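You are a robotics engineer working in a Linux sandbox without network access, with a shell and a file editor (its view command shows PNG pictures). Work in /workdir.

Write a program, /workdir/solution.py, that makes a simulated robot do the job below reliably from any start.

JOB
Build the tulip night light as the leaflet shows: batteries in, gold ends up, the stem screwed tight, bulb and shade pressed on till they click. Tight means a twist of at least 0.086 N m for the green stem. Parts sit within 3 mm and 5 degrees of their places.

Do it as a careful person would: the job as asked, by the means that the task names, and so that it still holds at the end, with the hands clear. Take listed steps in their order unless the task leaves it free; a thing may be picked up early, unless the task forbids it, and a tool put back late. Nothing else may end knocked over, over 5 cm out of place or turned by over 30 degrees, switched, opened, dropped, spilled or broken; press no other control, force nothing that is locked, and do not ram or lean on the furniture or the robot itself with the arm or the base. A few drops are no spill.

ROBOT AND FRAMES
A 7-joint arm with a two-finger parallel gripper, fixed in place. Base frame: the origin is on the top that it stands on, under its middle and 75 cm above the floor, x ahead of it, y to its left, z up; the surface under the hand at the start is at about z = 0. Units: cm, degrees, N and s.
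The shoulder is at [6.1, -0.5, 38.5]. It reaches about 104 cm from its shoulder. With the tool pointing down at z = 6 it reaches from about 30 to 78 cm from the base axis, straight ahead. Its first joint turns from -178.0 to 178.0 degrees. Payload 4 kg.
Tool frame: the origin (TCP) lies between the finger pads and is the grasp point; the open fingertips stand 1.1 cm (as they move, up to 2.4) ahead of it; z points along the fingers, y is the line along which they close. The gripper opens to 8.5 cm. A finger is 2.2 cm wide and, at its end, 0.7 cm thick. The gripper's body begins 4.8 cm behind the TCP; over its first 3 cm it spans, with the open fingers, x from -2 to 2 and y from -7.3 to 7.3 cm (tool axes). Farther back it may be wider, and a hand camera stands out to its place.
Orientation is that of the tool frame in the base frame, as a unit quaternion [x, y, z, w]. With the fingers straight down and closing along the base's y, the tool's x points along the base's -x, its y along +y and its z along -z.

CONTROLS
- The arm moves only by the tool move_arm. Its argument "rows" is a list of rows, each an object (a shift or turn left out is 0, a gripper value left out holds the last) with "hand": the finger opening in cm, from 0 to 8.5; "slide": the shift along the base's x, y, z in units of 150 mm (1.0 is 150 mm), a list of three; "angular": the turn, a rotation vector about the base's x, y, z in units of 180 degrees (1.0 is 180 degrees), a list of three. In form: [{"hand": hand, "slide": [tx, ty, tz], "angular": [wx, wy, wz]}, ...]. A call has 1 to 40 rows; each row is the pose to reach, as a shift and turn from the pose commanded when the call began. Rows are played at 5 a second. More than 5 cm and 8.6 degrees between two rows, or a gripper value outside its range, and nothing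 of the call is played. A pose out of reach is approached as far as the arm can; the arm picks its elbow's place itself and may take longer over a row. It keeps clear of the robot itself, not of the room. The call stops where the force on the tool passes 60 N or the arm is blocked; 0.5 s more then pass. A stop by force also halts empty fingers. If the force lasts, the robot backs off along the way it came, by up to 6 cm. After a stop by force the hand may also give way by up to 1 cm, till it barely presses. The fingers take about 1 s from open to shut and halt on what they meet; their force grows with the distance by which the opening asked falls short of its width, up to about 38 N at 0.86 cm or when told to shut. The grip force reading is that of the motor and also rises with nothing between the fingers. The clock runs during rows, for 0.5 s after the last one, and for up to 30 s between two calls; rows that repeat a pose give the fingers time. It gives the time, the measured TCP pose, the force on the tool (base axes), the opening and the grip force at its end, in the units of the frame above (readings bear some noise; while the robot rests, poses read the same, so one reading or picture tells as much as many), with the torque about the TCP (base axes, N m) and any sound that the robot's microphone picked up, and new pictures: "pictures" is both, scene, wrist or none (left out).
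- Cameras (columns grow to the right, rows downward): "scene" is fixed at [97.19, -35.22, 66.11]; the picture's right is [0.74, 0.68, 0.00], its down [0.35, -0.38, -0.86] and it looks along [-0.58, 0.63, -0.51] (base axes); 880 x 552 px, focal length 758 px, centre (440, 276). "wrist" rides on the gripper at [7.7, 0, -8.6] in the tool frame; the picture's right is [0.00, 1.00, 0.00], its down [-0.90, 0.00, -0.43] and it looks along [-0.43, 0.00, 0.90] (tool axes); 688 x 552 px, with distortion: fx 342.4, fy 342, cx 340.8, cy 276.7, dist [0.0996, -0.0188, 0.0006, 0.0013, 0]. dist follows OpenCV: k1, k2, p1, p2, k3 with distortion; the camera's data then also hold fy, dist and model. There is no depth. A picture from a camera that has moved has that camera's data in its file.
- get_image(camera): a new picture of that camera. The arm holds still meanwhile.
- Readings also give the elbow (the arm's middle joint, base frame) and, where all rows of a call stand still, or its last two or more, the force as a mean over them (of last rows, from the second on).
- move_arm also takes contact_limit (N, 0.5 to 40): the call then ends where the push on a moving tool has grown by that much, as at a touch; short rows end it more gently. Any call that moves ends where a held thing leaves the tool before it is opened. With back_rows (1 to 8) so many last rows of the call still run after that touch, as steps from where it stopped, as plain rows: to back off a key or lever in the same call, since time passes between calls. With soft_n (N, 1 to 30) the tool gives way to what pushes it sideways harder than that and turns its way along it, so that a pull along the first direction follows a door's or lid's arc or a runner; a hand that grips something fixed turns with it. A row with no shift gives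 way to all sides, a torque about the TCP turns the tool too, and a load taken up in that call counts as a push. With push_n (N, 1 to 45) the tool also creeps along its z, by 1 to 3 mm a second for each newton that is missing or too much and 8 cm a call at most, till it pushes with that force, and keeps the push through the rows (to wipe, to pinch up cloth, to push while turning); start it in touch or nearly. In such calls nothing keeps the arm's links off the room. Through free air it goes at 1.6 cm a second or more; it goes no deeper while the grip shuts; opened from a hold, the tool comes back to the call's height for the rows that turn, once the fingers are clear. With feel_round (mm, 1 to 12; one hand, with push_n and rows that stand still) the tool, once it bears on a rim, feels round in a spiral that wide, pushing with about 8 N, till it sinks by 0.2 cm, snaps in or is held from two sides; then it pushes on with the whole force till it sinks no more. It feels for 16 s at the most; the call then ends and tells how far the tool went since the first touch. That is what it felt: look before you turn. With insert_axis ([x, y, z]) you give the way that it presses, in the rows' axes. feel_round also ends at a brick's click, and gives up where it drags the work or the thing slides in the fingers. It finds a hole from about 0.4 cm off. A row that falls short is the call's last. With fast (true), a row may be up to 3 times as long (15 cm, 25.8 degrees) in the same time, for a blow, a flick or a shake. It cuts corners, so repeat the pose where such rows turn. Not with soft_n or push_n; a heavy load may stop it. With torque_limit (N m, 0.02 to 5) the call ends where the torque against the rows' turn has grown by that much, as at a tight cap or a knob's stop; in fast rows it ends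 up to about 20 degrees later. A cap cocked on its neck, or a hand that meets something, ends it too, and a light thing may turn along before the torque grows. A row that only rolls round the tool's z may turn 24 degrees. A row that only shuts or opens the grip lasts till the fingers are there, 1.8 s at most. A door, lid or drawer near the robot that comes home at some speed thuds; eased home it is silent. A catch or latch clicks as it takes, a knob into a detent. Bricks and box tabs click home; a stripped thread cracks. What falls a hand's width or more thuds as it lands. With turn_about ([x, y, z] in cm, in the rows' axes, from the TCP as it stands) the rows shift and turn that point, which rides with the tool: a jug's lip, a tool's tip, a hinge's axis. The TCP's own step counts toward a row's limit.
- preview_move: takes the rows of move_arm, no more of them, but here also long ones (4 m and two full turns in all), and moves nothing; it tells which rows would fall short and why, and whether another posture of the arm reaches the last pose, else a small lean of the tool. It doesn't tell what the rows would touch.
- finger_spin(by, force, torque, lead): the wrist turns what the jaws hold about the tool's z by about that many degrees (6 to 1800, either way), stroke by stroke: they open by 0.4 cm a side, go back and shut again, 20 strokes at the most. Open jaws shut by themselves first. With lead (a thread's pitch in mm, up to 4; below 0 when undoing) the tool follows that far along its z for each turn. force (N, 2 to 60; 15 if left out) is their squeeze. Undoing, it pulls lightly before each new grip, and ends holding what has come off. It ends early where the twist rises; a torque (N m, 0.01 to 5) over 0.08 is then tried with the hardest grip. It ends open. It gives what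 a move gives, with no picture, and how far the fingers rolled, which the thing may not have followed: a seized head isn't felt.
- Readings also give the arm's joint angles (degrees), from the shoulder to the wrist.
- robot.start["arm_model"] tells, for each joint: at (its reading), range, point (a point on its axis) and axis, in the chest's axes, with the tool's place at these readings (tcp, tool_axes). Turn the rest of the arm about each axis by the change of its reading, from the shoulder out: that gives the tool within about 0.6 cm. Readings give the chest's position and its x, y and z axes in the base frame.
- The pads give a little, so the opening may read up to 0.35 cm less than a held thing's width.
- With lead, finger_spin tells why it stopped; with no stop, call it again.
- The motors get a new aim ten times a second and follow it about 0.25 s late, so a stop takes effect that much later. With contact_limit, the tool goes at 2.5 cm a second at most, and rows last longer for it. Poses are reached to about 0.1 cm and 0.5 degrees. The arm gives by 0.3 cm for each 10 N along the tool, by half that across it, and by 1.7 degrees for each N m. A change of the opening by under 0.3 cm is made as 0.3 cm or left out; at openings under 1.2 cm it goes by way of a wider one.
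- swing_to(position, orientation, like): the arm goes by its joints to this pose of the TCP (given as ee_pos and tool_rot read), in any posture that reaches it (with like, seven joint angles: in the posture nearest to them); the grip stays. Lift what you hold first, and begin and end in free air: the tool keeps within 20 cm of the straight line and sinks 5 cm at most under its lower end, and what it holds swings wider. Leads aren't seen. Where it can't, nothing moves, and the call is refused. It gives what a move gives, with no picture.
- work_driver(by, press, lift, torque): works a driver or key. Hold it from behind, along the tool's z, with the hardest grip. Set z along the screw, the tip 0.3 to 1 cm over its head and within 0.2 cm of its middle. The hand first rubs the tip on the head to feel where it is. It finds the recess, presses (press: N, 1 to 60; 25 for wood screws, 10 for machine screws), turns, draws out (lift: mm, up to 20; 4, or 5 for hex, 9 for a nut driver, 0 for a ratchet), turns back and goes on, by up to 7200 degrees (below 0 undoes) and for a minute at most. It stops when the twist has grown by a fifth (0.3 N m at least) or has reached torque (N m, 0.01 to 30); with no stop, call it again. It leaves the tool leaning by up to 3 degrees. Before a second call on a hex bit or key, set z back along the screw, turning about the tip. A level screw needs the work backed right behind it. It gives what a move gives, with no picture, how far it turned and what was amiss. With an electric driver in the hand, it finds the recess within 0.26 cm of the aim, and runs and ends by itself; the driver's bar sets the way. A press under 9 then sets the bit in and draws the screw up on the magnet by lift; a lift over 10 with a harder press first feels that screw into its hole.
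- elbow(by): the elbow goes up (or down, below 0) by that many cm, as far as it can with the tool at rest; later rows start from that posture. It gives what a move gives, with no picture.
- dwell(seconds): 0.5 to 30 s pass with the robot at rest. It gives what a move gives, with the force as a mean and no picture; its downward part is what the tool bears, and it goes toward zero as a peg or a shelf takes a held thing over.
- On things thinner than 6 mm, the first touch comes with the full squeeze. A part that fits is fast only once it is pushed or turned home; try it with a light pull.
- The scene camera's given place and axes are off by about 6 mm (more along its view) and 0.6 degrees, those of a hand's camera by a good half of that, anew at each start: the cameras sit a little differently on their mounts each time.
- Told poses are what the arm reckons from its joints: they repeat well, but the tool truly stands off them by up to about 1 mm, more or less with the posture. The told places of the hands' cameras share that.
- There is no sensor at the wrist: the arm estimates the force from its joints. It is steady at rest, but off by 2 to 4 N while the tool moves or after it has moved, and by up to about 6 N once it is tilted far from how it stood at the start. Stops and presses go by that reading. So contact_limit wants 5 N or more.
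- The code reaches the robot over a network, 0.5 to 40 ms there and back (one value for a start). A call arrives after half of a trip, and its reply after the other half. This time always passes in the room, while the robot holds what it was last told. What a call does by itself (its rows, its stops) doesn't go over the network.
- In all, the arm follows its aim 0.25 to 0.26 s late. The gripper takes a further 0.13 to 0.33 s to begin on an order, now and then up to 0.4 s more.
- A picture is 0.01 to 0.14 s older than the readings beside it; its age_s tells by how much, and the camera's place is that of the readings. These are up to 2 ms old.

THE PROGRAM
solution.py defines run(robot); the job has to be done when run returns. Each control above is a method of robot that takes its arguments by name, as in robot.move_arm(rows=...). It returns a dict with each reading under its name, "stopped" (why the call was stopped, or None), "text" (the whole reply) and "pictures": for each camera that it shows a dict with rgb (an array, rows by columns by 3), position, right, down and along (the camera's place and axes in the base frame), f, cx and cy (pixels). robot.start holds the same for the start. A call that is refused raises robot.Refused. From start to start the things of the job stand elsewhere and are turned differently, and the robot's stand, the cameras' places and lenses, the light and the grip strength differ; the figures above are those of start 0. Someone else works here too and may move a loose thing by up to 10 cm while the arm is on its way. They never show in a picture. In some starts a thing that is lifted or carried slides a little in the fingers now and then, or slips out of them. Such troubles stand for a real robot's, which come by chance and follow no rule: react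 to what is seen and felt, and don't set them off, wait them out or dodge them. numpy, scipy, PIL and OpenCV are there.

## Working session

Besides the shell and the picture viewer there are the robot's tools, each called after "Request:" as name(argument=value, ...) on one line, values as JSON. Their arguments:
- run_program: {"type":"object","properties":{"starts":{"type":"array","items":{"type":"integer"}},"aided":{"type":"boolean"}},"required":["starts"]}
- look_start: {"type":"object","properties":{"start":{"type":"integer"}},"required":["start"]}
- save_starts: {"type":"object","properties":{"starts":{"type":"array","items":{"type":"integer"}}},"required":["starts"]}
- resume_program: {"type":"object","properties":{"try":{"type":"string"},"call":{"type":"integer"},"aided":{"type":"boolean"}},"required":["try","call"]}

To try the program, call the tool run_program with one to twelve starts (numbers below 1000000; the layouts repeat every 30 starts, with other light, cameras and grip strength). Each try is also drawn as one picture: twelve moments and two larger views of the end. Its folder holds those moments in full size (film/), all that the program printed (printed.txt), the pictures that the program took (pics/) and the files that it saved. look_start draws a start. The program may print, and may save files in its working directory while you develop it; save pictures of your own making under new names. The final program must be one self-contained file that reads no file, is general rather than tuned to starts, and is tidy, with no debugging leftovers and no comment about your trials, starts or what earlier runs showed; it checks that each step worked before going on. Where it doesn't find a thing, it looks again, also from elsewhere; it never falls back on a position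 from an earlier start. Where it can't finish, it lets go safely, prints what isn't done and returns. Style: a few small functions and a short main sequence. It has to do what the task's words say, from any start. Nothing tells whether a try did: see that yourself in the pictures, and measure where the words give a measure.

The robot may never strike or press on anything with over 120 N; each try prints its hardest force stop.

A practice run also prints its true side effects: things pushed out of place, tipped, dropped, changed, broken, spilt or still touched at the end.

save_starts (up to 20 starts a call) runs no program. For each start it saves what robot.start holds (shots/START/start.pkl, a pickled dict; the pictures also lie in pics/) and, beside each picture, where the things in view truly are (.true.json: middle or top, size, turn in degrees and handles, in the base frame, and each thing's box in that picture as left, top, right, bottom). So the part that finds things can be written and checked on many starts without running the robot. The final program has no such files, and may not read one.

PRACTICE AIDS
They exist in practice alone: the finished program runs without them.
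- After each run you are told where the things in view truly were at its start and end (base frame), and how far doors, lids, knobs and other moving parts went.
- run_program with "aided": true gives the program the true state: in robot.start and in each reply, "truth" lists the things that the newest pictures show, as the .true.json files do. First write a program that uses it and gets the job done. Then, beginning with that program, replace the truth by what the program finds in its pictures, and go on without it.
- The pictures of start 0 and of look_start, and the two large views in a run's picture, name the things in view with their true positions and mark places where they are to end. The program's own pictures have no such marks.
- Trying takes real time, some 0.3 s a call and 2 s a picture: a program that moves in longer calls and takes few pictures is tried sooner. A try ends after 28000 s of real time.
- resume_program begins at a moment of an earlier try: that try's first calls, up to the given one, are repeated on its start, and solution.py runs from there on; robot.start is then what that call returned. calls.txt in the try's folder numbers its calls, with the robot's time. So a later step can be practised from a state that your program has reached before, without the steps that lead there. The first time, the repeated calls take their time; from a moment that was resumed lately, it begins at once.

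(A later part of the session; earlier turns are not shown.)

Request:
run_program(starts=[2,21], aided=true)

```text
start 2: the program ran to its end; ended at 1104 s after 490 calls; force stops 0; side effects: none; picture: runs/012_start2/film.png
truly, at the start (base frame, cm): cream lamp pot middle [63.0, 30.5, 5.5], turned 72.0 degrees; blue battery middle [49.5, 25.0, 3.1], turned -8.0 degrees; blue battery middle [44.7, 38.1, 3.1], turned -151.0 degrees; brown battery cover middle [25.9, 39.7, 2.3], turned 131.0 degrees; green leaf ring middle [39.3, 16.5, 3.8], turned -40.0 degrees; green stem middle [41.9, 26.6, 5.6], turned 39.0 degrees; white bulb middle [74.0, 40.5, 2.1], turned 157.0 degrees; purple tulip shade middle [51.8, 13.8, 3.3], turned 47.0 degrees; brown work mat middle [49.6, 28.8, 0.3], turned 0.0 degrees; battery stand middle [32.6, 24.7, 1.5], turned 0.0 degrees
truly, at the end (base frame, cm): cream lamp pot middle [64.5, 31.3, 5.5], turned -64.0 degrees; brown battery cover middle [64.4, 31.3, 7.5], turned -108.0 degrees; green leaf ring middle [39.3, 16.5, 3.8], turned -40.0 degrees; green stem middle [64.5, 31.3, 14.2], turned -162.0 degrees; white bulb middle [74.0, 40.5, 2.1], turned 157.0 degrees; purple tulip shade middle [51.8, 13.8, 3.3], turned 47.0 degrees; brown work mat middle [49.6, 28.8, 0.3], turned 0.0 degrees; night light leaflet middle [49.3, 57.5, 13.3], turned 1.0 degrees; battery stand middle [32.6, 24.7, 1.5], turned 0.0 degrees
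truly, parts that move: trolley castor turns from 0 (shut) to 360 (open) degrees: 0 at the start, 0 to 0 on the way, 0 at the end; trolley wheel turns from 0 (shut) to 360 (open) degrees: 0 at the start, 0 to 0 on the way, 0 at the end; trolley wheel turns from 0 (shut) to 360 (open) degrees: 0 at the start, 0 to 0 on the way, 0 at the end; trolley wheel turns from 0 (shut) to 360 (open) degrees: 0 at the start, 0 to 0 on the way, 0 at the end
the arm stopped on its way: the held thing left the tool; the commanded pose is now the measured one
the cover slipped out of the fingers
the fingers missed the cover
the arm stopped on its way: stopped in row 4: the held thing left the tool; the commanded pose is now the measured one
the stem slipped out of the fingers
the stem doesn't get tight
the stem can't be seen clearly
the stem can't be seen clearly
the stem can't be seen clearly
the stem can't be seen clearly
the stem can't be seen clearly
the stem can't be seen clearly
the stem can't be seen clearly
Stopped because the stem could not be mounted. Not mounted: stem, ring, bulb, shade.
time 1103.7 calls 490

start 21: the program ran to its end; ended at 687 s after 367 calls; force stops 0; side effects: none; picture: runs/012_start21/film.png
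truly, at the start (base frame, cm): cream lamp pot middle [31.1, 38.1, 5.5], turned 173.0 degrees; blue battery middle [50.4, 23.7, 3.1], turned 65.0 degrees; blue battery middle [42.7, 26.6, 3.1], turned 27.0 degrees; brown battery cover middle [33.9, 17.5, 2.3], turned -153.0 degrees; green leaf ring middle [46.8, 14.1, 3.8], turned 94.0 degrees; green stem middle [47.5, 35.1, 5.6], turned 45.0 degrees; white bulb middle [41.4, 41.2, 2.1], turned -46.0 degrees; purple tulip shade middle [60.1, 23.9, 3.3], turned -127.0 degrees; battery stand middle [21.5, 25.2, 1.5], turned -1.0 degrees; brown work mat middle [38.5, 28.9, 0.3], turned -1.0 degrees; night light leaflet middle [40.0, 57.5, 13.3], turned 0.0 degrees; toy panda middle [6.5, 64.0, 5.0], turned 0.0 degrees; trolley castor middle [-8.3, 25.7, 2.8], turned to 0.0 degrees (shut 0.0, open 360.0); green toy stand middle [6.5, 63.4, 0.9], turned 3.0 degrees; cream trolley middle [-17.5, 43.8, 38.2], turned 0.0 degrees; trolley wheel middle [-8.3, 25.2, 1.5], turned to 0.0 degrees (shut 0.0, open 360.0)
truly, at the end (base frame, cm): cream lamp pot middle [31.1, 38.1, 5.5], turned 173.0 degrees; brown battery cover middle [31.1, 38.2, 7.5], turned -131.0 degrees; green leaf ring middle [31.0, 38.1, 14.2], turned -6.0 degrees; green stem middle [31.1, 38.1, 14.2], turned -50.0 degrees; white bulb middle [42.9, 30.6, 2.1], turned -76.0 degrees; purple tulip shade middle [60.1, 23.9, 3.3], turned -127.0 degrees; brown work mat middle [38.5, 28.9, 0.3], turned -1.0 degrees; battery stand middle [21.5, 25.2, 1.5], turned -1.0 degrees; night light leaflet middle [40.0, 57.5, 13.3], turned 0.0 degrees
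truly, parts that move: trolley castor turns from 0 (shut) to 360 (open) degrees: 0 at the start, 0 to 0 on the way, 0 at the end; trolley wheel turns from 0 (shut) to 360 (open) degrees: 0 at the start, 0 to 0 on the way, 0 at the end
the fingers missed the bulb
the bulb sits askew in the fingers
the bulb sits askew in the fingers
the bulb sits askew in the fingers
the bulb sits askew in the fingers
the bulb sits askew in the fingers
the bulb sits askew in the fingers
the bulb sits askew in the fingers
the bulb sits askew in the fingers
Stopped because the bulb could not be mounted. Not mounted: bulb, shade.
time 687.1 calls 367
```

```bash
cd /workdir && cut -c1-250 runs/012_start2/log.txt | grep -v picture | head -215
```

```text
1 move_arm {'rows': 2} t1 [49.49 18.02 32.97] F [0.3, 0.0, -0.3] w8.53 q [-4, 32, -43, 87, 23, 70, 138] 
2 swing_to {} t5 [28.24 38.28 36.6 ] F [1.7, 0.2, 0.6] w8.53 q [60, 20, 1, 89, 0, 70, 72] 
4 swing_to {} t8 [50.7  35.97 36.7 ] F [-1.3, -0.7, 0.0] w8.53 q [41, 25, -1, 85, 7, 51, 41] 
  >> search ('pot [63.28 30.87  5.06] tilt 1.1 ERR [ 0.28  0.37 -0.44] true tilt 0 dyaw -0', 'lead 0.61', 'ov 0.90', 2) [0.7s]
  >> search ('stand [32.72 24.34  0.61] tilt 2.8 ERR [ 0.12 -0.36 -0.89] true tilt 0', 'lead 0.29', 'ov 0.53', 2) [0.1s]
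  >> search ('battery [44.81 38.43  2.64] tilt 4.0 ERR [ 0.11  0.33 -0.46] true tilt 0', 'lead 0.28', 'ov 0.54', 2) [0.5s]
  >> search ('battery [49.69 25.3   2.74] tilt 2.1 ERR [ 0.19  0.3  -0.36] true tilt 0', 'lead 0.24', 'ov 0.55', 2) [0.3s]
  >> search ('cover [25.77 40.06  1.85] tilt 0.4 ERR [-0.13  0.36 -0.45] true tilt 0', 'lead 0.65', 'ov 0.97', 2) [0.3s]
  >> search ('stem [42.02 26.73  4.7 ] tilt 0.6 ERR [ 0.12  0.13 -0.9 ] true tilt 0', 'lead 0.67', 'ov 0.96', 2) [0.4s]
  >> search ('ring [39.29 16.66  2.74] tilt 2.5 ERR [-0.01  0.16 -1.06] true tilt 0 dyaw -1', 'lead 0.40', 'ov 0.99', 2) [0.3s]
  >> search ('bulb [73.9  40.43  1.62] tilt 102.2 ERR [-0.1  -0.07 -0.48] true tilt 0', 'lead 0.00', 'ov 0.89', 2) [0.5s]
  >> search ('shade [52.08 13.82  2.04] tilt 4.2 ERR [ 0.28  0.02 -1.26] true tilt 0', 'lead 0.32', 'ov 0.96', 2) [0.3s]
6 swing_to {} t14 [63.36 34.32 18.68] F [-0.5, 0.9, 0.9] w8.53 q [30, 61, -2, 46, 2, 73, 57] 
  >> search ('pot [63.13 30.84  5.31] tilt 1.7 ERR [ 0.13  0.34 -0.19] true tilt 0 dyaw -0', 'lead 0.55', 'ov 0.92', 3) [1.1s]
  >> inspect ('pot [63.12 30.93  5.42] tilt 0.5 ERR [ 0.12  0.43 -0.08] true tilt 0 dyaw -0', 'ov 0.92') [1.3s]
8 swing_to {} t20 [65.72 30.87 17.32] F [0.3, -0.2, -0.2] w8.53 q [27, 62, 0, 45, 0, 72, -28] 
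10 swing_to {} t25 [62.8  21.08 20.71] F [-1.2, -0.4, 0.2] w8.53 q [14, 48, 2, 73, -19, 57, -94] 
12 swing_to {} t36 [60.9  32.34 17.26] F [0.3, -0.4, 0.2] w8.53 q [30, 57, -1, 58, 1, 65, 117] 
  >> survey ('pot [63.   30.5   5.55] tilt 0.4 ERR [0.   0.   0.05] true tilt 0 dyaw 0', 'mount [-0.14  0.22 -0.32] [-0.34  0.13 -0.39]') [6.0s]
  >> steady  [0.0s]
14 swing_to {} t40 [43.95 41.81 17.84] F [0.7, -0.3, 0.4] w8.53 q [48, 47, 1, 78, 0, 54, 58] 
  >> search ('battery [44.78 38.09  3.17] tilt 0.4 ERR [ 0.08 -0.01  0.07] true tilt 0', 'lead 0.43', 'ov 0.72', 3) [0.7s]
  >> inspect ('battery [44.79 38.05  3.1 ] tilt 0.1 ERR [ 0.09 -0.05  0.  ] true tilt 0', 'ov 0.79') [0.8s]
  >> choose_grip ('battery', 'mounts', 'lean 0', 'w', 1.4, 3.8, '[44.79 38.05  5.84]') [1.0s]
16 move_arm {'rows': 2} t44 [43.95 41.81 17.83] F [0.7, -0.1, 0.3] w3.80 q [48, 47, 1, 78, 0, 54, 58] mean force: [0.74, -0.09, 0.43]
17 move_arm {'rows': 4} t46 [44.8  38.05 11.82] F [0.4, -0.8, -0.2] w3.80 q [46, 50, 3, 86, -4, 44, 49] 
  >> update (True, 'battery [44.76 38.06  3.1 ] tilt 0.2 ERR [ 0.06 -0.04  0.  ] true tilt 0', 'ov 0.78') [0.1s]
19 move_arm {'rows': 6, 'contact_limit': 8} t49 [44.79 38.03  5.85] F [-0.2, 0.3, 0.0] w3.80 q [46, 56, 3, 86, -4, 37, 49] 
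20 move_arm {'rows': 2} t50 [44.79 38.03  5.85] F [-0.4, 0.5, 0.2] w1.39 q [46, 56, 3, 86, -4, 37, 49] mean force: [-0.37, 0.4, 0.11]
21 move_arm {'rows': 4} t52 [44.78 38.03  9.8 ] F [-0.1, 0.4, 0.5] w1.39 q [46, 52, 3, 86, -3, 42, 48] 
  >> check_grasp ('battery [44.77 38.1   7.25] tilt 0.8 ERR [-0.03 -0.    0.15] true tilt 1', 'ov 0.86', 'grasp [ 0.1  -0.07  5.04] axis [ 0.01  0.01 -1.  ]') [0.2s]
23 move_arm {'rows': 4} t53 [44.74 38.09 18.02] F [-0.6, -1.7, -0.3] w1.39 q [47, 44, 4, 84, -4, 52, 49] 
24 swing_to {} t55 [62.4  28.49 17.94] F [0.4, 0.3, 0.1] w1.39 q [26, 55, 0, 61, 0, 63, 46] 
25 move_arm {'rows': 2} t56 [62.42 28.54 16.42] F [-0.3, -1.0, -0.2] w1.39 q [26, 56, 0, 62, 0, 61, 46] 
  >> check_grasp ('battery [62.48 28.64 13.85] tilt 0.3 ERR [-0.02  0.04  0.15] true tilt 1', 'ov 0.78', 'grasp [ 0.1  -0.07  5.02] axis [ 0.01  0.01 -1.  ]') [0.2s]
  >> update (True, 'pot [62.98 30.49  5.54] tilt 0.5 ERR [-0.02 -0.01  0.04] true tilt 0 dyaw 1', 'ov 1.00') [0.1s]
27 move_arm {'rows': 2} t57 [62.49 28.49 18.06] F [-0.9, -1.0, 0.3] w1.39 q [26, 55, -1, 61, 0, 63, 46] 
28 swing_to {} t59 [63.57 32.29 18.02] F [0.0, 0.0, -0.4] w1.39 q [29, 59, -1, 52, 0, 68, 43] 
29 move_arm {'rows': 3} t60 [63.56 32.29 12.37] F [0.2, 0.0, -0.4] w1.39 q [28, 63, -1, 54, 0, 62, 43] 
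  >> check_grasp ('battery [63.63 32.46  9.9 ] tilt 1.1 ERR [0.03 0.06 0.2 ] true tilt 1', 'ov 0.72', 'grasp [ 0.17 -0.07  4.95] axis [ 0.    0.01 -1.  ]') [0.1s]
  >> update (True, 'pot [63.   30.47  5.5 ] tilt 0.2 ERR [ 0.   -0.03 -0.  ] true tilt 0 dyaw 0', 'ov 0.84') [0.1s]
31 move_arm {'rows': 3} t63 [63.57 32.23 11.58] F [-0.4, 0.2, 0.6] w1.39 q [29, 64, -1, 54, 0, 61, 43] 
32 move_arm {'rows': 3, 'contact_limit': 6} t64 [63.68 32.32 11.14] F [0.7, -0.2, -0.6] w1.39 q [29, 65, 0, 53, 0, 62, 42] 
33 move_arm {'rows': 12, 'contact_limit': 6} t67 [63.64 32.37  8.56] F [0.6, 3.3, 1.2] w1.39 q [29, 67, 0, 53, 0, 60, 42] 
  >> insert  [0.8s]
34 move_arm {'rows': 2} t68 [63.66 32.26  8.53] F [1.1, 1.0, 0.0] w2.99 q [29, 67, 0, 53, 0, 60, 42] mean force: [0.72, 1.42, 0.53]
35 move_arm {'rows': 4} t69 [63.6  32.25 14.54] F [0.1, -1.0, 0.3] w2.96 q [29, 62, -1, 52, 1, 65, 42] 
36 move_arm {'rows': 2} t71 [63.6  32.25 14.55] F [0.1, -0.7, 0.2] w8.53 q [29, 62, -1, 52, 1, 66, 42] mean force: [0.07, -0.81, 0.18]
37 move_arm {'rows': 5} t73 [63.69 36.86 23.45] F [0.5, 0.3, -0.9] w8.53 q [32, 62, -4, 34, 4, 83, 56] 
  >> seated (True, 'battery [63.67 32.51  5.09] tilt 0.7 ERR [-0.03  0.11  0.09] true tilt 0', 'off [ 0.07 -0.03  0.04] [-0.28 -0.54 -0.  ]') [0.1s]
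  >> mount  [3.1s]
39 swing_to {} t76 [51.44 28.33 18.  ] F [-0.5, 0.7, -0.4] w8.53 q [31, 44, -1, 85, 1, 51, 28] 
  >> search ('battery [49.58 25.08  3.3 ] tilt 0.4 ERR [0.08 0.08 0.2 ] true tilt 0', 'lead 0.45', 'ov 0.68', 3) [0.6s]
  >> inspect ('battery [49.54 24.99  3.11] tilt 0.1 ERR [ 0.04 -0.01  0.01] true tilt 0', 'ov 0.74') [0.7s]
  >> choose_grip ('battery', 'mounts', 'lean 0', 'w', 1.4, 3.8, '[49.55 24.99  5.84]') [1.0s]
41 swing_to {} t80 [49.52 24.95 13.49] F [-0.5, 0.3, 0.0] w8.53 q [30, 45, 0, 94, 0, 41, 1] 
42 move_arm {'rows': 2} t82 [49.55 24.96 13.51] F [-0.5, 0.2, 0.0] w3.77 q [30, 45, 0, 94, 0, 41, 1] mean force: [-0.48, 0.3, 0.01]
43 move_arm {'rows': 2} t83 [49.6  24.95 11.84] F [0.0, -0.3, 1.0] w3.77 q [30, 47, 0, 95, 0, 39, 1] 
  >> update (True, 'battery [49.52 25.    3.11] tilt 0.2 ERR [0.02 0.   0.01] true tilt 0', 'ov 0.82') [0.1s]
45 move_arm {'rows': 5, 'contact_limit': 8} t86 [49.55 24.97  5.81] F [-0.2, -0.2, 0.4] w3.77 q [30, 53, 0, 95, 0, 32, 1] 
46 move_arm {'rows': 2} t88 [49.55 24.98  5.82] F [-0.3, 0.3, 0.6] w1.39 q [30, 53, 0, 95, 0, 32, 1] mean force: [-0.27, -0.04, 0.58]
47 move_arm {'rows': 4} t89 [49.54 24.94  9.85] F [0.0, 0.5, 0.2] w1.39 q [30, 49, 0, 95, 0, 36, 0] 
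  >> check_grasp ('battery [49.54 24.9   7.19] tilt 1.1 ERR [0.04 0.   0.09] true tilt 1', 'ov 0.85', 'grasp [-0.   -0.07  5.15] axis [-0.01  0.01 -1.  ]') [0.1s]
49 move_arm {'rows': 4} t90 [49.56 25.05 18.06] F [-0.1, 0.1, -0.6] w1.39 q [30, 40, 0, 93, 0, 47, 0] 
50 swing_to {} t94 [61.15 24.63 17.97] F [0.1, -0.1, 0.1] w1.39 q [23, 52, -2, 68, 2, 60, 46] 
51 move_arm {'rows': 2} t94 [61.13 24.64 16.5 ] F [-0.2, 0.3, -0.3] w1.39 q [23, 53, -2, 69, 2, 58, 46] 
  >> check_grasp ('battery [61.17 24.62 13.91] tilt 0.2 ERR [0.07 0.02 0.11] true tilt 0', 'ov 0.78', 'grasp [ 0.03 -0.06  5.07] axis [ 0.    0.01 -1.  ]') [0.2s]
  >> update (True, 'pot [62.97 30.49  5.49] tilt 0.4 ERR [-0.03 -0.01 -0.01] true tilt 0 dyaw -0', 'ov 0.92') [0.1s]
53 move_arm {'rows': 3} t96 [62.29 28.42 12.36] F [0.0, -0.3, -0.7] w1.39 q [26, 59, -2, 63, 2, 57, 44] 
  >> check_grasp ('battery [62.34 28.39  9.92] tilt 4.2 ERR [ 0.04 -0.01  0.32] true tilt 1', 'ov 0.64', 'grasp [-0.2  -0.03  4.91] axis [ 0.09 -0.   -1.  ]') [0.2s]
  >> update (True, 'pot [62.98 30.48  5.51] tilt 0.7 ERR [-0.02 -0.02  0.01] true tilt 0 dyaw -0', 'ov 0.86') [0.1s]
55 move_arm {'rows': 3} t97 [62.3  28.23 11.57] F [0.1, 0.7, 0.1] w1.39 q [22, 58, -4, 68, 0, 50, 47] 
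56 move_arm {'rows': 4, 'contact_limit': 6} t99 [62.22 28.21 11.03] F [-0.3, -0.4, 1.1] w1.39 q [22, 58, -4, 69, 0, 49, 47] 
57 move_arm {'rows': 12, 'contact_limit': 6} t102 [62.24 28.21  8.68] F [-0.9, -0.7, 3.5] w1.39 q [23, 60, -4, 69, 0, 47, 47] 
  >> insert  [0.8s]
58 move_arm {'rows': 2} t103 [62.24 28.21  8.53] F [-0.7, 0.5, 1.0] w2.96 q [22, 61, -5, 69, 0, 47, 47] mean force: [-0.61, 0.32, 1.65]
59 move_arm {'rows': 4} t104 [62.08 27.63 14.53] F [-0.3, 0.2, -0.6] w2.99 q [22, 55, -3, 69, -2, 53, 48] 
60 move_arm {'rows': 2} t106 [62.08 27.64 14.5 ] F [-0.3, 0.2, -0.6] w8.47 q [22, 55, -3, 69, -2, 53, 48] mean force: [-0.31, 0.22, -0.56]
61 move_arm {'rows': 5} t108 [62.45 32.8  23.42] F [0.6, -1.6, 0.9] w8.47 q [28, 56, -4, 48, 4, 76, 55] 
  >> seated (True, 'battery [62.37 28.48  4.92] tilt 0.9 ERR [ 0.07 -0.02 -0.08] true tilt 0', 'off [ 0.   -0.08 -0.11] [-0.66  0.09 -0.  ]') [0.1s]
  >> mount  [3.1s]
63 swing_to {} t113 [28.67 41.98 16.65] F [0.0, 0.9, -1.2] w8.47 q [62, 39, 0, 99, 0, 42, -28] 
  >> search ('cover [25.9  39.67  2.28] tilt 0.7 ERR [-0.   -0.03 -0.02] true tilt 0', 'lead 0.68', 'ov 0.98', 3) [0.4s]
  >> inspect ('cover [25.91 39.68  2.3 ] tilt 0.2 ERR [ 0.01 -0.02 -0.  ] true tilt 0', 'ov 0.98') [0.5s]
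  >> choose_grip ('cover', 'mounts', 'lean 0', 'w', 3.05, 5.449999999999999, '[25.9  39.67  5.5 ]') [0.2s]
65 move_arm {'rows': 2} t115 [28.67 41.99 16.64] F [0.0, 1.2, -1.3] w5.48 q [62, 39, 0, 99, 0, 42, -28] mean force: [-0.03, 0.99, -1.3]
66 move_arm {'rows': 4} t117 [25.83 39.62 11.54] F [0.1, 0.2, 0.3] w5.48 q [61, 42, -3, 107, 4, 30, -21] 
  >> update (True, 'cover [25.92 39.67  2.32] tilt 0.3 ERR [ 0.02 -0.03  0.02] true tilt 0', 'ov 0.98') [0.1s]
  >> search ('stand NONE [[32.6, 24.7, 1.5]]', 'lead 0.00', '', 1) [0.0s]
68 move_arm {'rows': 5, 'contact_limit': 8} t120 [25.92 39.65  5.48] F [0.1, -1.0, 0.5] w5.48 q [62, 50, -2, 107, 4, 22, -22] 
69 move_arm {'rows': 2} t121 [25.94 39.63  5.53] F [-1.0, 1.0, 0.4] w3.07 q [62, 50, -2, 108, 4, 22, -22] mean force: [-0.74, 0.43, 0.37]
70 move_arm {'rows': 4} t123 [25.89 39.66  9.49] F [-0.1, -0.2, -0.6] w3.07 q [62, 45, -2, 108, 4, 27, -22] 
  >> check_grasp ('cover [25.93 39.65  6.37] tilt 0.1 ERR [ 0.03 -0.05  0.07] true tilt 0', 'ov 0.92', 'grasp [ 0.03 -0.02  4.8 ] axis [ 0.01 -0.01 -1.  ]') [0.2s]
72 move_arm {'rows': 4} t124 [25.95 39.66 16.51] F [-0.7, 0.3, -0.5] w3.07 q [61, 36, -3, 106, 3, 37, -21] 
73 swing_to {} t126 [40.77 38.52 18.05] F [5.8, -4.0, 1.1] w0.00 q [47, 42, -2, 90, 3, 48, -20] heard: thud | stopped: the held thing left the tool; the commanded pose is now the measured one
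  !! insert TROUBLE the arm stopped on its way: the held thing left the tool; the commanded pose is now the measured one
74 move_arm {'rows': 3} t127 [39.92 39.11 20.98] F [0.6, 0.1, -1.3] w0.00 q [47, 39, -3, 88, 2, 52, -20] 
  !! check_grasp TROUBLE the cover slipped out of the fingers
  >> recover  [0.3s]
76 swing_to {} t130 [48.96 42.15 29.56] F [0.6, -1.2, -0.2] w0.00 q [44, 45, 0, 60, 0, 75, -25] 
77 move_arm {'rows': 2} t132 [48.95 42.15 29.56] F [0.5, -1.2, -0.3] w8.53 q [44, 45, 0, 60, 0, 75, -25] mean force: [0.56, -1.12, -0.33]
  >> search ('cover [37.42 39.89  2.34] tilt 1.6 ERR [ 0.02 -0.01  0.04] true tilt 0', 'lead 0.68', 'ov 0.96', 1) [0.0s]
79 swing_to {} t134 [40.65 41.2  17.15] F [0.5, -0.8, 0.0] w8.53 q [49, 45, -1, 85, 0, 50, -28] 
  >> search ('cover [37.43 39.92  2.37] tilt 1.0 ERR [0.03 0.02 0.07] true tilt 0', 'lead 0.74', 'ov 0.97', 2) [0.1s]
  >> inspect ('cover [37.4 39.9  2.3] tilt 0.2 ERR [-0.  0.  0.] true tilt 0', 'ov 0.97') [0.4s]
  >> choose_grip ('cover', 'mounts', 'lean 0', 'w', 3.05, 5.449999999999999, '[37.39 39.89  5.51]') [0.3s]
81 move_arm {'rows': 2} t136 [40.67 41.16 17.18] F [0.0, -0.9, 0.3] w5.45 q [49, 45, -1, 85, 0, 50, -28] mean force: [0.09, -0.89, 0.3]
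82 move_arm {'rows': 4} t138 [37.35 39.87 11.49] F [1.5, 0.4, -0.2] w5.45 q [50, 48, -2, 94, 3, 39, -24] 
  >> update (True, 'cover [37.38 39.9   2.31] tilt 0.3 ERR [-0.02 -0.    0.01] true tilt 0', 'ov 0.98') [0.1s]
84 move_arm {'rows': 5, 'contact_limit': 8} t141 [37.35 39.85  5.51] F [-0.6, 0.9, 1.0] w5.45 q [50, 54, -2, 94, 3, 32, -24] 
85 move_arm {'rows': 2} t143 [37.35 39.85  5.53] F [-0.7, 0.6, 1.1] w0.00 q [50, 54, -2, 94, 3, 32, -24] mean force: [-0.66, 0.75, 1.01]
86 move_arm {'rows': 2} t145 [37.36 39.85  5.52] F [-0.7, 0.8, 1.1] w5.48 q [50, 54, -2, 94, 3, 32, -24] mean force: [-0.68, 0.74, 1.05]
87 move_arm {'rows': 4} t146 [37.37 39.78 11.55] F [-0.1, 1.2, -0.2] w5.48 q [50, 47, -2, 94, 3, 39, -24] 
88 move_arm {'rows': 3} t147 [37.33 39.87 14.53] F [0.6, 0.3, 0.0] w5.48 q [50, 44, -3, 93, 3, 42, -24] 
  >> recover  [0.0s]
89 move_arm {'rows': 2} t149 [37.33 39.87 14.52] F [0.7, 0.2, 0.0] w8.53 q [50, 44, -3, 93, 3, 42, -24] mean force: [0.67, 0.26, 0.14]
90 move_arm {'rows': 3} t150 [40.63 41.17 17.07] F [-0.3, -0.1, -0.3] w8.53 q [49, 45, -1, 85, 0, 50, -28] 
  >> search ('cover [37.4  39.91  2.36] tilt 0.6 ERR [7.5  0.61 0.06] true tilt 0', 'lead 0.38', 'ov 0.72', 3) [0.2s]
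  >> search ('cover [29.98 39.26  2.45] tilt 0.8 ERR [ 0.08 -0.04  0.15] true tilt 0', 'lead 0.70', 'ov 0.97', 1) [0.0s]
92 swing_to {} t155 [28.28 42.33 17.28] F [-0.4, -0.7, 0.4] w8.53 q [61, 39, -2, 98, 2, 43, 54] 
  >> search ('cover [29.89 39.28  2.3 ] tilt 1.8 ERR [-0.01 -0.02 -0.  ] true tilt 0', 'lead 0.67', 'ov 0.94', 2) [0.1s]
  >> inspect ('cover [29.9  39.26  2.31] tilt 0.4 ERR [-0.   -0.04  0.01] true tilt 0', 'ov 0.91') [0.6s]
  >> choose_grip ('cover', 'mounts', 'lean 0', 'w', 3.05, 5.449999999999999, '[29.92 39.25  5.51]') [0.3s]
94 swing_to {} t158 [29.99 39.22 13.48] F [-0.9, 0.9, -0.1] w8.53 q [57, 41, -1, 103, 0, 35, 32] 
95 move_arm {'rows': 2} t159 [29.99 39.22 13.48] F [-1.1, 0.8, 0.1] w5.45 q [57, 41, -1, 103, 0, 35, 32] mean force: [-1.01, 0.76, -0.08]
96 move_arm {'rows': 2} t160 [29.93 39.23 11.51] F [0.4, 1.0, 0.4] w5.45 q [57, 44, -1, 104, 1, 33, 32] 
  >> update (True, 'cover [29.9  39.29  2.3 ] tilt 0.8 ERR [ 0.   -0.01 -0.  ] true tilt 0', 'ov 0.94') [0.1s]
98 move_arm {'rows': 6, 'contact_limit': 8} t163 [29.91 39.22  5.51] F [-1.1, -0.4, -0.7] w5.45 q [57, 51, -1, 104, 1, 25, 31] 
99 move_arm {'rows': 2} t165 [29.89 39.25  5.51] F [0.0, -1.0, -0.1] w2.96 q [57, 51, -2, 104, 1, 24, 31] mean force: [-0.21, -0.64, -0.45]
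100 move_arm {'rows': 4} t166 [29.93 39.26  9.49] F [0.6, -0.6, -1.1] w2.96 q [57, 46, -2, 104, 1, 30, 31] 
  >> check_grasp ('cover [29.95 39.24  6.38] tilt 0.1 ERR [ 0.05 -0.06  0.08] true tilt 0', 'ov 0.78', 'grasp [ 0.   -0.    4.79] axis [ 0.01 -0.01 -1.  ]') [0.2s]
102 move_arm {'rows': 4} t168 [29.9  39.26 16.57] F [0.0, 0.7, -0.5] w2.96 q [56, 38, -3, 102, 1, 39, 31] 
103 swing_to {} t171 [58.96 29.42 20.6 ] F [-1.3, -0.4, 0.1] w2.96 q [29, 49, 0, 68, -2, 61, -16] 
  >> check_grasp ('cover [59.02 29.47 17.51] tilt 0.7 ERR [ 0.02 -0.03  0.11] true tilt 1', 'ov 0.92', 'grasp [0.   0.   4.77] axis [ 0.01 -0.02 -1.  ]') [0.3s]
  >> update (True, 'pot [63.01 30.53  5.49] tilt 0.1 ERR [0.01 0.03 0.09] true tilt 0 dyaw -1', 'ov 0.91') [0.2s]
105 move_arm {'rows': 3} t173 [62.95 30.39 16.55] F [-0.3, 0.0, -0.8] w2.96 q [28, 58, 1, 58, -2, 64, -16] 
  >> check_grasp ('cover [63.02 30.46 13.49] tilt 0.6 ERR [0.02 0.06 0.19] true tilt 1', 'ov 0.91', 'grasp [-0.   -0.    4.78] axis [ 0.02 -0.02 -1.  ]') [0.3s]
  >> update (True, 'pot [63.01 30.52  5.49] tilt 0.2 ERR [0.01 0.02 0.09] true tilt 0 dyaw -1', 'ov 1.00') [0.1s]
107 move_arm {'rows': 3} t175 [62.95 30.43 15.95] F [0.0, 0.0, -0.7] w2.96 q [28, 58, 1, 58, -2, 63, -16] 
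108 move_arm {'rows': 4, 'contact_limit': 6} t176 [62.91 30.34 15.41] F [0.3, -0.9, 0.8] w2.96 q [28, 58, 1, 58, -2, 62, -15] 
109 move_arm {'rows': 21, 'contact_limit': 6} t181 [63.   30.44 10.72] F [-1.5, 0.2, 2.0] w2.96 q [28, 62, 1, 59, -2, 57, -15] 
  >> insert  [1.1s]
110 move_arm {'rows': 2} t182 [62.96 30.41 10.59] F [-0.6, -0.1, -0.3] w4.55 q [28, 62, 1, 60, -2, 57, -15] mean force: [-0.97, -0.05, 0.76]
111 move_arm {'rows': 4} t184 [62.86 30.2  16.62] F [0.3, -0.1, 1.5] w4.55 q [28, 57, 1, 58, -2, 63, -15] 
112 move_arm {'rows': 2} t185 [62.86 30.2  16.6 ] F [0.3, 0.1, 1.3] w8.53 q [28, 57, 1, 58, -2, 63, -15] mean force: [0.35, 0.1, 1.4]
113 move_arm {'rows': 4} t187 [67.36 30.33 24.06] F [-1.1, 0.4, 0.3] w8.53 q [27, 62, 4, 34, -4, 84, -26] 
  >> seated (True, 'cover [63.04 30.48  7.54] tilt 0.5 ERR [ 0.04 -0.02  0.04] true tilt 0', 'off [-0.02 -0.03  0.  ] [ 0.48 -0.08  0.  ]') [0.2s]
  >> mount  [4.9s]
115 swing_to {} t190 [45.46 27.19 18.8 ] F [-0.1, 0.1, -0.1] w8.53 q [34, 37, 0, 97, 0, 45, -28] 
  >> search ('stem [41.99 26.57  5.79] tilt 0.5 ERR [ 0.09 -0.03  0.19] true tilt 0', 'lead 0.49', 'ov 0.74', 3) [1.5s]
  >> inspect ('stem [41.93 26.56  5.61] tilt 0.2 ERR [ 0.03 -0.04  0.01] true tilt 0', 'ov 0.72') [1.7s]
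  >> choose_grip ('stem', 'mounts', 'lean 0', 'w', 1.2, 3.5999999999999996, '[41.93 26.55  8.15]') [1.1s]
117 move_arm {'rows': 2} t195 [45.49 27.17 18.78] F [0.2, 0.1, -0.1] w3.65 q [34, 37, 0, 97, 0, 45, -28] mean force: [0.02, 0.06, -0.03]
118 move_arm {'rows': 3} t196 [41.94 26.53 14.17] F [0.2, 0.1, 0.9] w3.65 q [35, 40, -2, 106, 2, 35, -24] 
  >> update (True, 'stem [41.9  26.55  5.61] tilt 0.2 ERR [-0.   -0.05  0.01] true tilt 0', 'ov 0.73') [0.1s]
120 move_arm {'rows': 6, 'contact_limit': 8} t199 [41.89 26.52  8.15] F [-0.6, -0.6, 0.2] w3.65 q [35, 47, -2, 107, 2, 27, -24] 
121 move_arm {'rows': 2} t201 [41.88 26.55  8.16] F [1.0, 0.4, 0.6] w1.19 q [35, 47, -2, 107, 2, 26, -23] mean force: [0.65, 0.22, 0.43]
122 move_arm {'rows': 4} t202 [41.92 26.58 12.13] F [0.0, 0.1, 0.2] w1.19 q [35, 42, -2, 106, 2, 32, -23] 
  >> check_grasp ('stem [41.82 26.54  9.59] tilt 1.2 ERR [-0.08 -0.06 -0.01] true tilt 0', 'ov 0.99', 'grasp [ 0.03 -0.04  7.54] axis [-0.02 -0.   -1.  ]') [0.2s]
124 move_arm {'rows': 4} t204 [41.91 26.58 19.54] F [1.0, 2.2, 0.0] w0.00 q [34, 34, -3, 103, 2, 43, -23] heard: thud | stopped in row 4: the held thing left the tool; the commanded pose is now the measured one
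  !! insert TROUBLE the arm stopped on its way: stopped in row 4: the held thing left the tool; the commanded pose is now the measured one
125 move_arm {'rows': 3} t205 [41.95 26.57 22.54] F [0.4, -0.5, -0.5] w0.00 q [34, 31, -3, 102, 2, 48, -23] 
  !! check_grasp TROUBLE the stem slipped out of the fingers
  >> recover  [0.3s]
127 move_arm {'rows': 2} t208 [41.93 26.58 22.5 ] F [0.4, -0.5, -0.4] w8.47 q [34, 31, -3, 102, 2, 48, -23] mean force: [0.28, -0.55, -0.44]
128 move_arm {'rows': 5} t209 [51.35 27.55 29.53] F [0.1, 0.6, -0.4] w8.47 q [31, 35, 0, 78, 0, 67, -25] 
  >> search ('stem [41.7  26.53  5.64] tilt 0.5 ERR [-0.   -0.07  0.04] true tilt 0', 'lead 0.25', 'ov 0.72', 1) [0.3s]
130 move_arm {'rows': 5} t211 [45.11 26.94 19.71] F [1.0, 0.2, 1.1] w8.47 q [34, 36, 0, 97, 0, 46, -28] 
  >> search ('stem [41.8  26.58  5.83] tilt 0.5 ERR [ 0.1  -0.02  0.23] true tilt 0', 'lead 0.25', 'ov 0.72', 2) [0.7s]
  >> inspect ('stem [41.68 26.56  5.6 ] tilt 0.3 ERR [-0.02 -0.04  0.  ] true tilt 0', 'ov 0.72') [1.2s]
  >> choose_grip ('stem', 'mounts', 'lean 0', 'w', 1.2, 3.5999999999999996, '[41.69 26.55  8.14]') [0.9s]
132 move_arm {'rows': 2} t215 [45.13 26.93 19.72] F [1.1, 0.1, -0.1] w3.60 q [34, 36, 0, 97, 0, 46, -28] mean force: [1.1, 0.1, 0.12]
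133 move_arm {'rows': 4} t216 [41.67 26.55 14.12] F [0.1, -0.4, 1.3] w3.60 q [35, 40, -2, 106, 2, 35, -24] 
  >> update (True, 'stem [41.67 26.55  5.61] tilt 0.2 ERR [-0.03 -0.05  0.01] true tilt 0', 'ov 0.73') [0.1s]
135 move_arm {'rows': 5, 'contact_limit': 8} t219 [41.66 26.5   8.08] F [-0.2, -0.7, 0.9] w3.60 q [35, 47, -2, 107, 3, 26, -24] 
136 move_arm {'rows': 2} t221 [41.64 26.52  8.19] F [-0.1, -0.2, 0.1] w1.16 q [35, 47, -2, 107, 3, 26, -24] mean force: [-0.1, -0.33, 0.29]
137 move_arm {'rows': 4} t222 [41.69 26.53 12.16] F [-0.2, 0.1, -0.4] w1.16 q [35, 42, -2, 106, 2, 32, -24] 
  >> check_grasp ('stem [41.62 26.49  9.62] tilt 1.0 ERR [-0.08 -0.01  0.02] true tilt 0', 'ov 0.96', 'grasp [ 0.07 -0.06  7.52] axis [-0.02  0.   -1.  ]') [0.2s]
139 move_arm {'rows': 4} t224 [41.63 26.57 19.54] F [0.3, 0.9, -0.5] w1.16 q [34, 34, -3, 104, 2, 43, -24] 
140 swing_to {} t227 [60.37 33.39 23.41] F [-1.9, 1.1, -1.4] w1.16 q [31, 54, 1, 53, -2, 73, -79] 
  >> check_grasp ('stem [60.32 33.48 20.68] tilt 0.4 ERR [-0.08  0.08 -0.02] true tilt 1', 'ov 0.96', 'grasp [ 0.08 -0.03  7.73] axis [-0.03 -0.   -1.  ]') [0.2s]
  >> update (True, 'pot [63.07 30.52  5.49] tilt 0.7 ERR [ 0.07  0.02 -0.01] true tilt 0 dyaw -1', 'ov 0.96') [0.1s]
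142 move_arm {'rows': 3} t229 [63.32 30.38 19.63] F [-0.3, -0.2, 0.7] w1.16 q [27, 58, 0, 51, -2, 72, -75] 
  >> check_grasp ('stem [63.26 30.46 16.93] tilt 0.8 ERR [-0.04  0.06  0.03] true tilt 2', 'ov 0.95', 'grasp [ 0.1  -0.04  7.71] axis [-0.02 -0.   -1.  ]') [0.2s]
  >> update (True, 'pot [63.07 30.51  5.49] tilt 0.6 ERR [ 0.07  0.01 -0.01] true tilt 0 dyaw -1', 'ov 0.98') [0.1s]
144 move_arm {'rows': 3} t230 [63.21 30.37 18.86] F [1.5, 0.4, 0.3] w1.16 q [27, 58, 0, 52, -2, 71, -75] 
145 move_arm {'rows': 4, 'contact_limit': 6} t232 [63.25 30.47 18.3 ] F [0.6, 0.1, 0.4] w1.16 q [28, 58, 0, 53, -2, 69, -75] 
146 move_arm {'rows': 6, 'contact_limit': 6} t233 [63.17 30.47 17.85] F [-0.9, -0.8, -0.5] w1.16 q [28, 59, 1, 53, -2, 69, -75] stopped in row 6: the force on the tool changed by as much as was asked; the commanded pose now lies on the row's line, as
147 move_arm {'rows': 3} t234 [63.2  30.5  19.63] F [1.0, 0.3, -0.9] w1.16 q [28, 57, 1, 52, -2, 71, -75] 
148 move_arm {'rows': 3} t236 [60.71 33.5  23.74] F [-0.1, -0.7, -0.6] w1.16 q [31, 54, 1, 51, -2, 76, -79] 
  >> check_grasp ('stem [60.62 33.59 20.98] tilt 0.6 ERR [-0.08  0.09 -0.02] true tilt 2', 'ov 0.96', 'grasp [ 0.07 -0.02  7.75] axis [-0.03 -0.   -1.  ]') [0.2s]
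  >> update (True, 'pot [63.09 30.52  5.46] tilt 0.4 ERR [ 0.09  0.02 -0.04] true tilt 0 dyaw -1', 'ov 0.96') [0.1s]
150 move_arm {'rows': 3} t237 [63.22 30.37 19.63] F [-0.1, -0.6, -0.2] w1.16 q [27, 57, 1, 52, -3, 71, -75] 
  >> check_grasp ('stem [63.16 30.44 16.92] tilt 0.6 ERR [-0.04  0.04  0.02] true tilt 2', 'ov 0.95', 'grasp [ 0.1  -0.02  7.73] axis [-0.03 -0.   -1.  ]') [0.2s]
  >> update (True, 'pot [63.07 30.5   5.47] tilt 0.5 ERR [ 0.07  0.   -0.03] true tilt 0 dyaw -1', 'ov 0.97') [0.1s]
152 move_arm {'rows': 3} t239 [63.24 30.38 18.85] F [-0.9, 0.8, -0.7] w1.16 q [27, 58, 1, 53, -3, 70, -75] 
153 move_arm {'rows': 4, 'contact_limit': 6} t240 [63.17 30.3  18.41] F [0.1, 1.9, 0.2] w1.16 q [27, 58, 1, 53, -3, 69, -75] 
154 move_arm {'rows': 6, 'contact_limit': 6} t242 [63.15 30.38 17.37] F [-1.1, 1.8, 2.4] w1.16 q [27, 59, 1, 54, -3, 68, -75] 
  >> insert  [1.8s]
155 finger_spin {'by': 720, 'force': 15, 'torque': 0.12, 'lead': 1} t300 [63.19 30.57 17.63] F [0.4, 0.4, -0.2] w1.83 q [30, 59, 7, 53, -8, 70, -73] mean force: [0.0, 0.15, -0.08] | fingers rolled: 720.0 | strokes: 6
156 finger_spin {'by': 720, 'force': 15, 'torque': 0.12, 'lead': 1} t360 [63.34 31.08 18.19] F [-1.0, 0.7, -1.2] w1.88 q [30, 59, 8, 51, -10, 71, -72] mean force: [-1.05, 0.4, -1.28] | fingers rolled: 720.0 | strokes: 6
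157 finger_spin {'by': 720, 'force': 15, 'torque': 0.12, 'lead': 1} t394 [63.22 30.78 18.14] F [-2.7, 1.2, -0.9] w0.00 q [16, 63, -30, 50, 26, 74, 103] mean force: [-2.3, 0.87, -1.4] | fingers rolled: 160.0 | strokes: 3 | stopped: the grip shut on no
158 finger_spin {'by': 720, 'force': 15, 'torque': 0.12, 'lead': 1} t396 [63.11 30.8  18.12] F [-2.4, 1.2, -1.7] w0.00 q [16, 63, -30, 50, 26, 73, 103] mean force: [-2.62, 1.25, -1.19] | fingers rolled: 0.0 | strokes: 0 | stopped: the jaws are shut, 
159 finger_spin {'by': 720, 'force': 15, 'torque': 0.12, 'lead': 1} t398 [63.01 30.83 18.14] F [-1.4, 0.8, -1.9] w0.00 q [16, 62, -30, 51, 25, 73, 103] mean force: [-2.05, 0.79, -1.48] | fingers rolled: 0.0 | strokes: 0 | stopped: the jaws are shut, 
160 finger_spin {'by': 720, 'force': 15, 'torque': 0.12, 'lead': 1} t400 [63.   30.84 18.15] F [-1.2, 0.4, -1.0] w0.00 q [16, 62, -30, 51, 26, 73, 103] mean force: [-1.36, 0.44, -1.1] | fingers rolled: 0.0 | strokes: 0 | stopped: the jaws are shut, a
161 finger_spin {'by': 720, 'force': 15, 'torque': 0.12, 'lead': 1} t402 [63.   30.84 18.15] F [-0.9, 0.4, -1.1] w0.00 q [16, 62, -30, 51, 26, 73, 103] mean force: [-1.06, 0.38, -0.84] | fingers rolled: 0.0 | strokes: 0 | stopped: the jaws are shut, 
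162 finger_spin {'by': 720, 'force': 15, 'torque': 0.12, 'lead': 1} t404 [63.   30.84 18.15] F [-0.8, 0.3, -0.8] w0.00 q [16, 62, -30, 51, 26, 73, 103] mean force: [-0.9, 0.4, -0.83] | fingers rolled: 0.0 | strokes: 0 | stopped: the jaws are shut, an
163 move_arm {'rows': 2} t406 [62.99 30.76 18.23] F [-1.0, -1.2, 0.6] w1.57 q [16, 62, -30, 51, 26, 73, 103] mean force: [-0.94, -0.84, 0.22]
164 move_arm {'rows': 4} t407 [63.24 30.7  24.11] F [-0.5, -0.9, -0.8] w1.59 q [17, 60, -31, 46, 24, 81, 105] 
165 move_arm {'rows': 3} t408 [63.23 30.67 27.14] F [-0.5, 0.6, -1.1] w1.59 q [18, 58, -31, 42, 24, 85, 105] 
  >> recover  [0.0s]
166 swing_to {} t411 [56.65 31.52 28.73] F [-0.4, 0.2, -0.3] w1.59 q [31, 32, -3, 89, 4, 39, 83] 
167 move_arm {'rows': 2} t414 [56.7  31.55 28.63] F [0.3, 0.6, 0.0] w8.53 q [31, 32, -3, 89, 4, 39, 83] mean force: [0.31, 0.5, 0.13]
  >> search ('stem [70.87 28.38  5.59] tilt 3.3 ERR [ 6.17 -2.62 -8.61] true tilt 0', 'lead 0.07', 'ov 0.69', 1) [0.1s]
169 swing_to {} t421 [72.2  22.2  18.73] F [-0.4, -0.2, 0.2] w8.53 q [12, 58, 1, 56, -19, 58, -36] 
```

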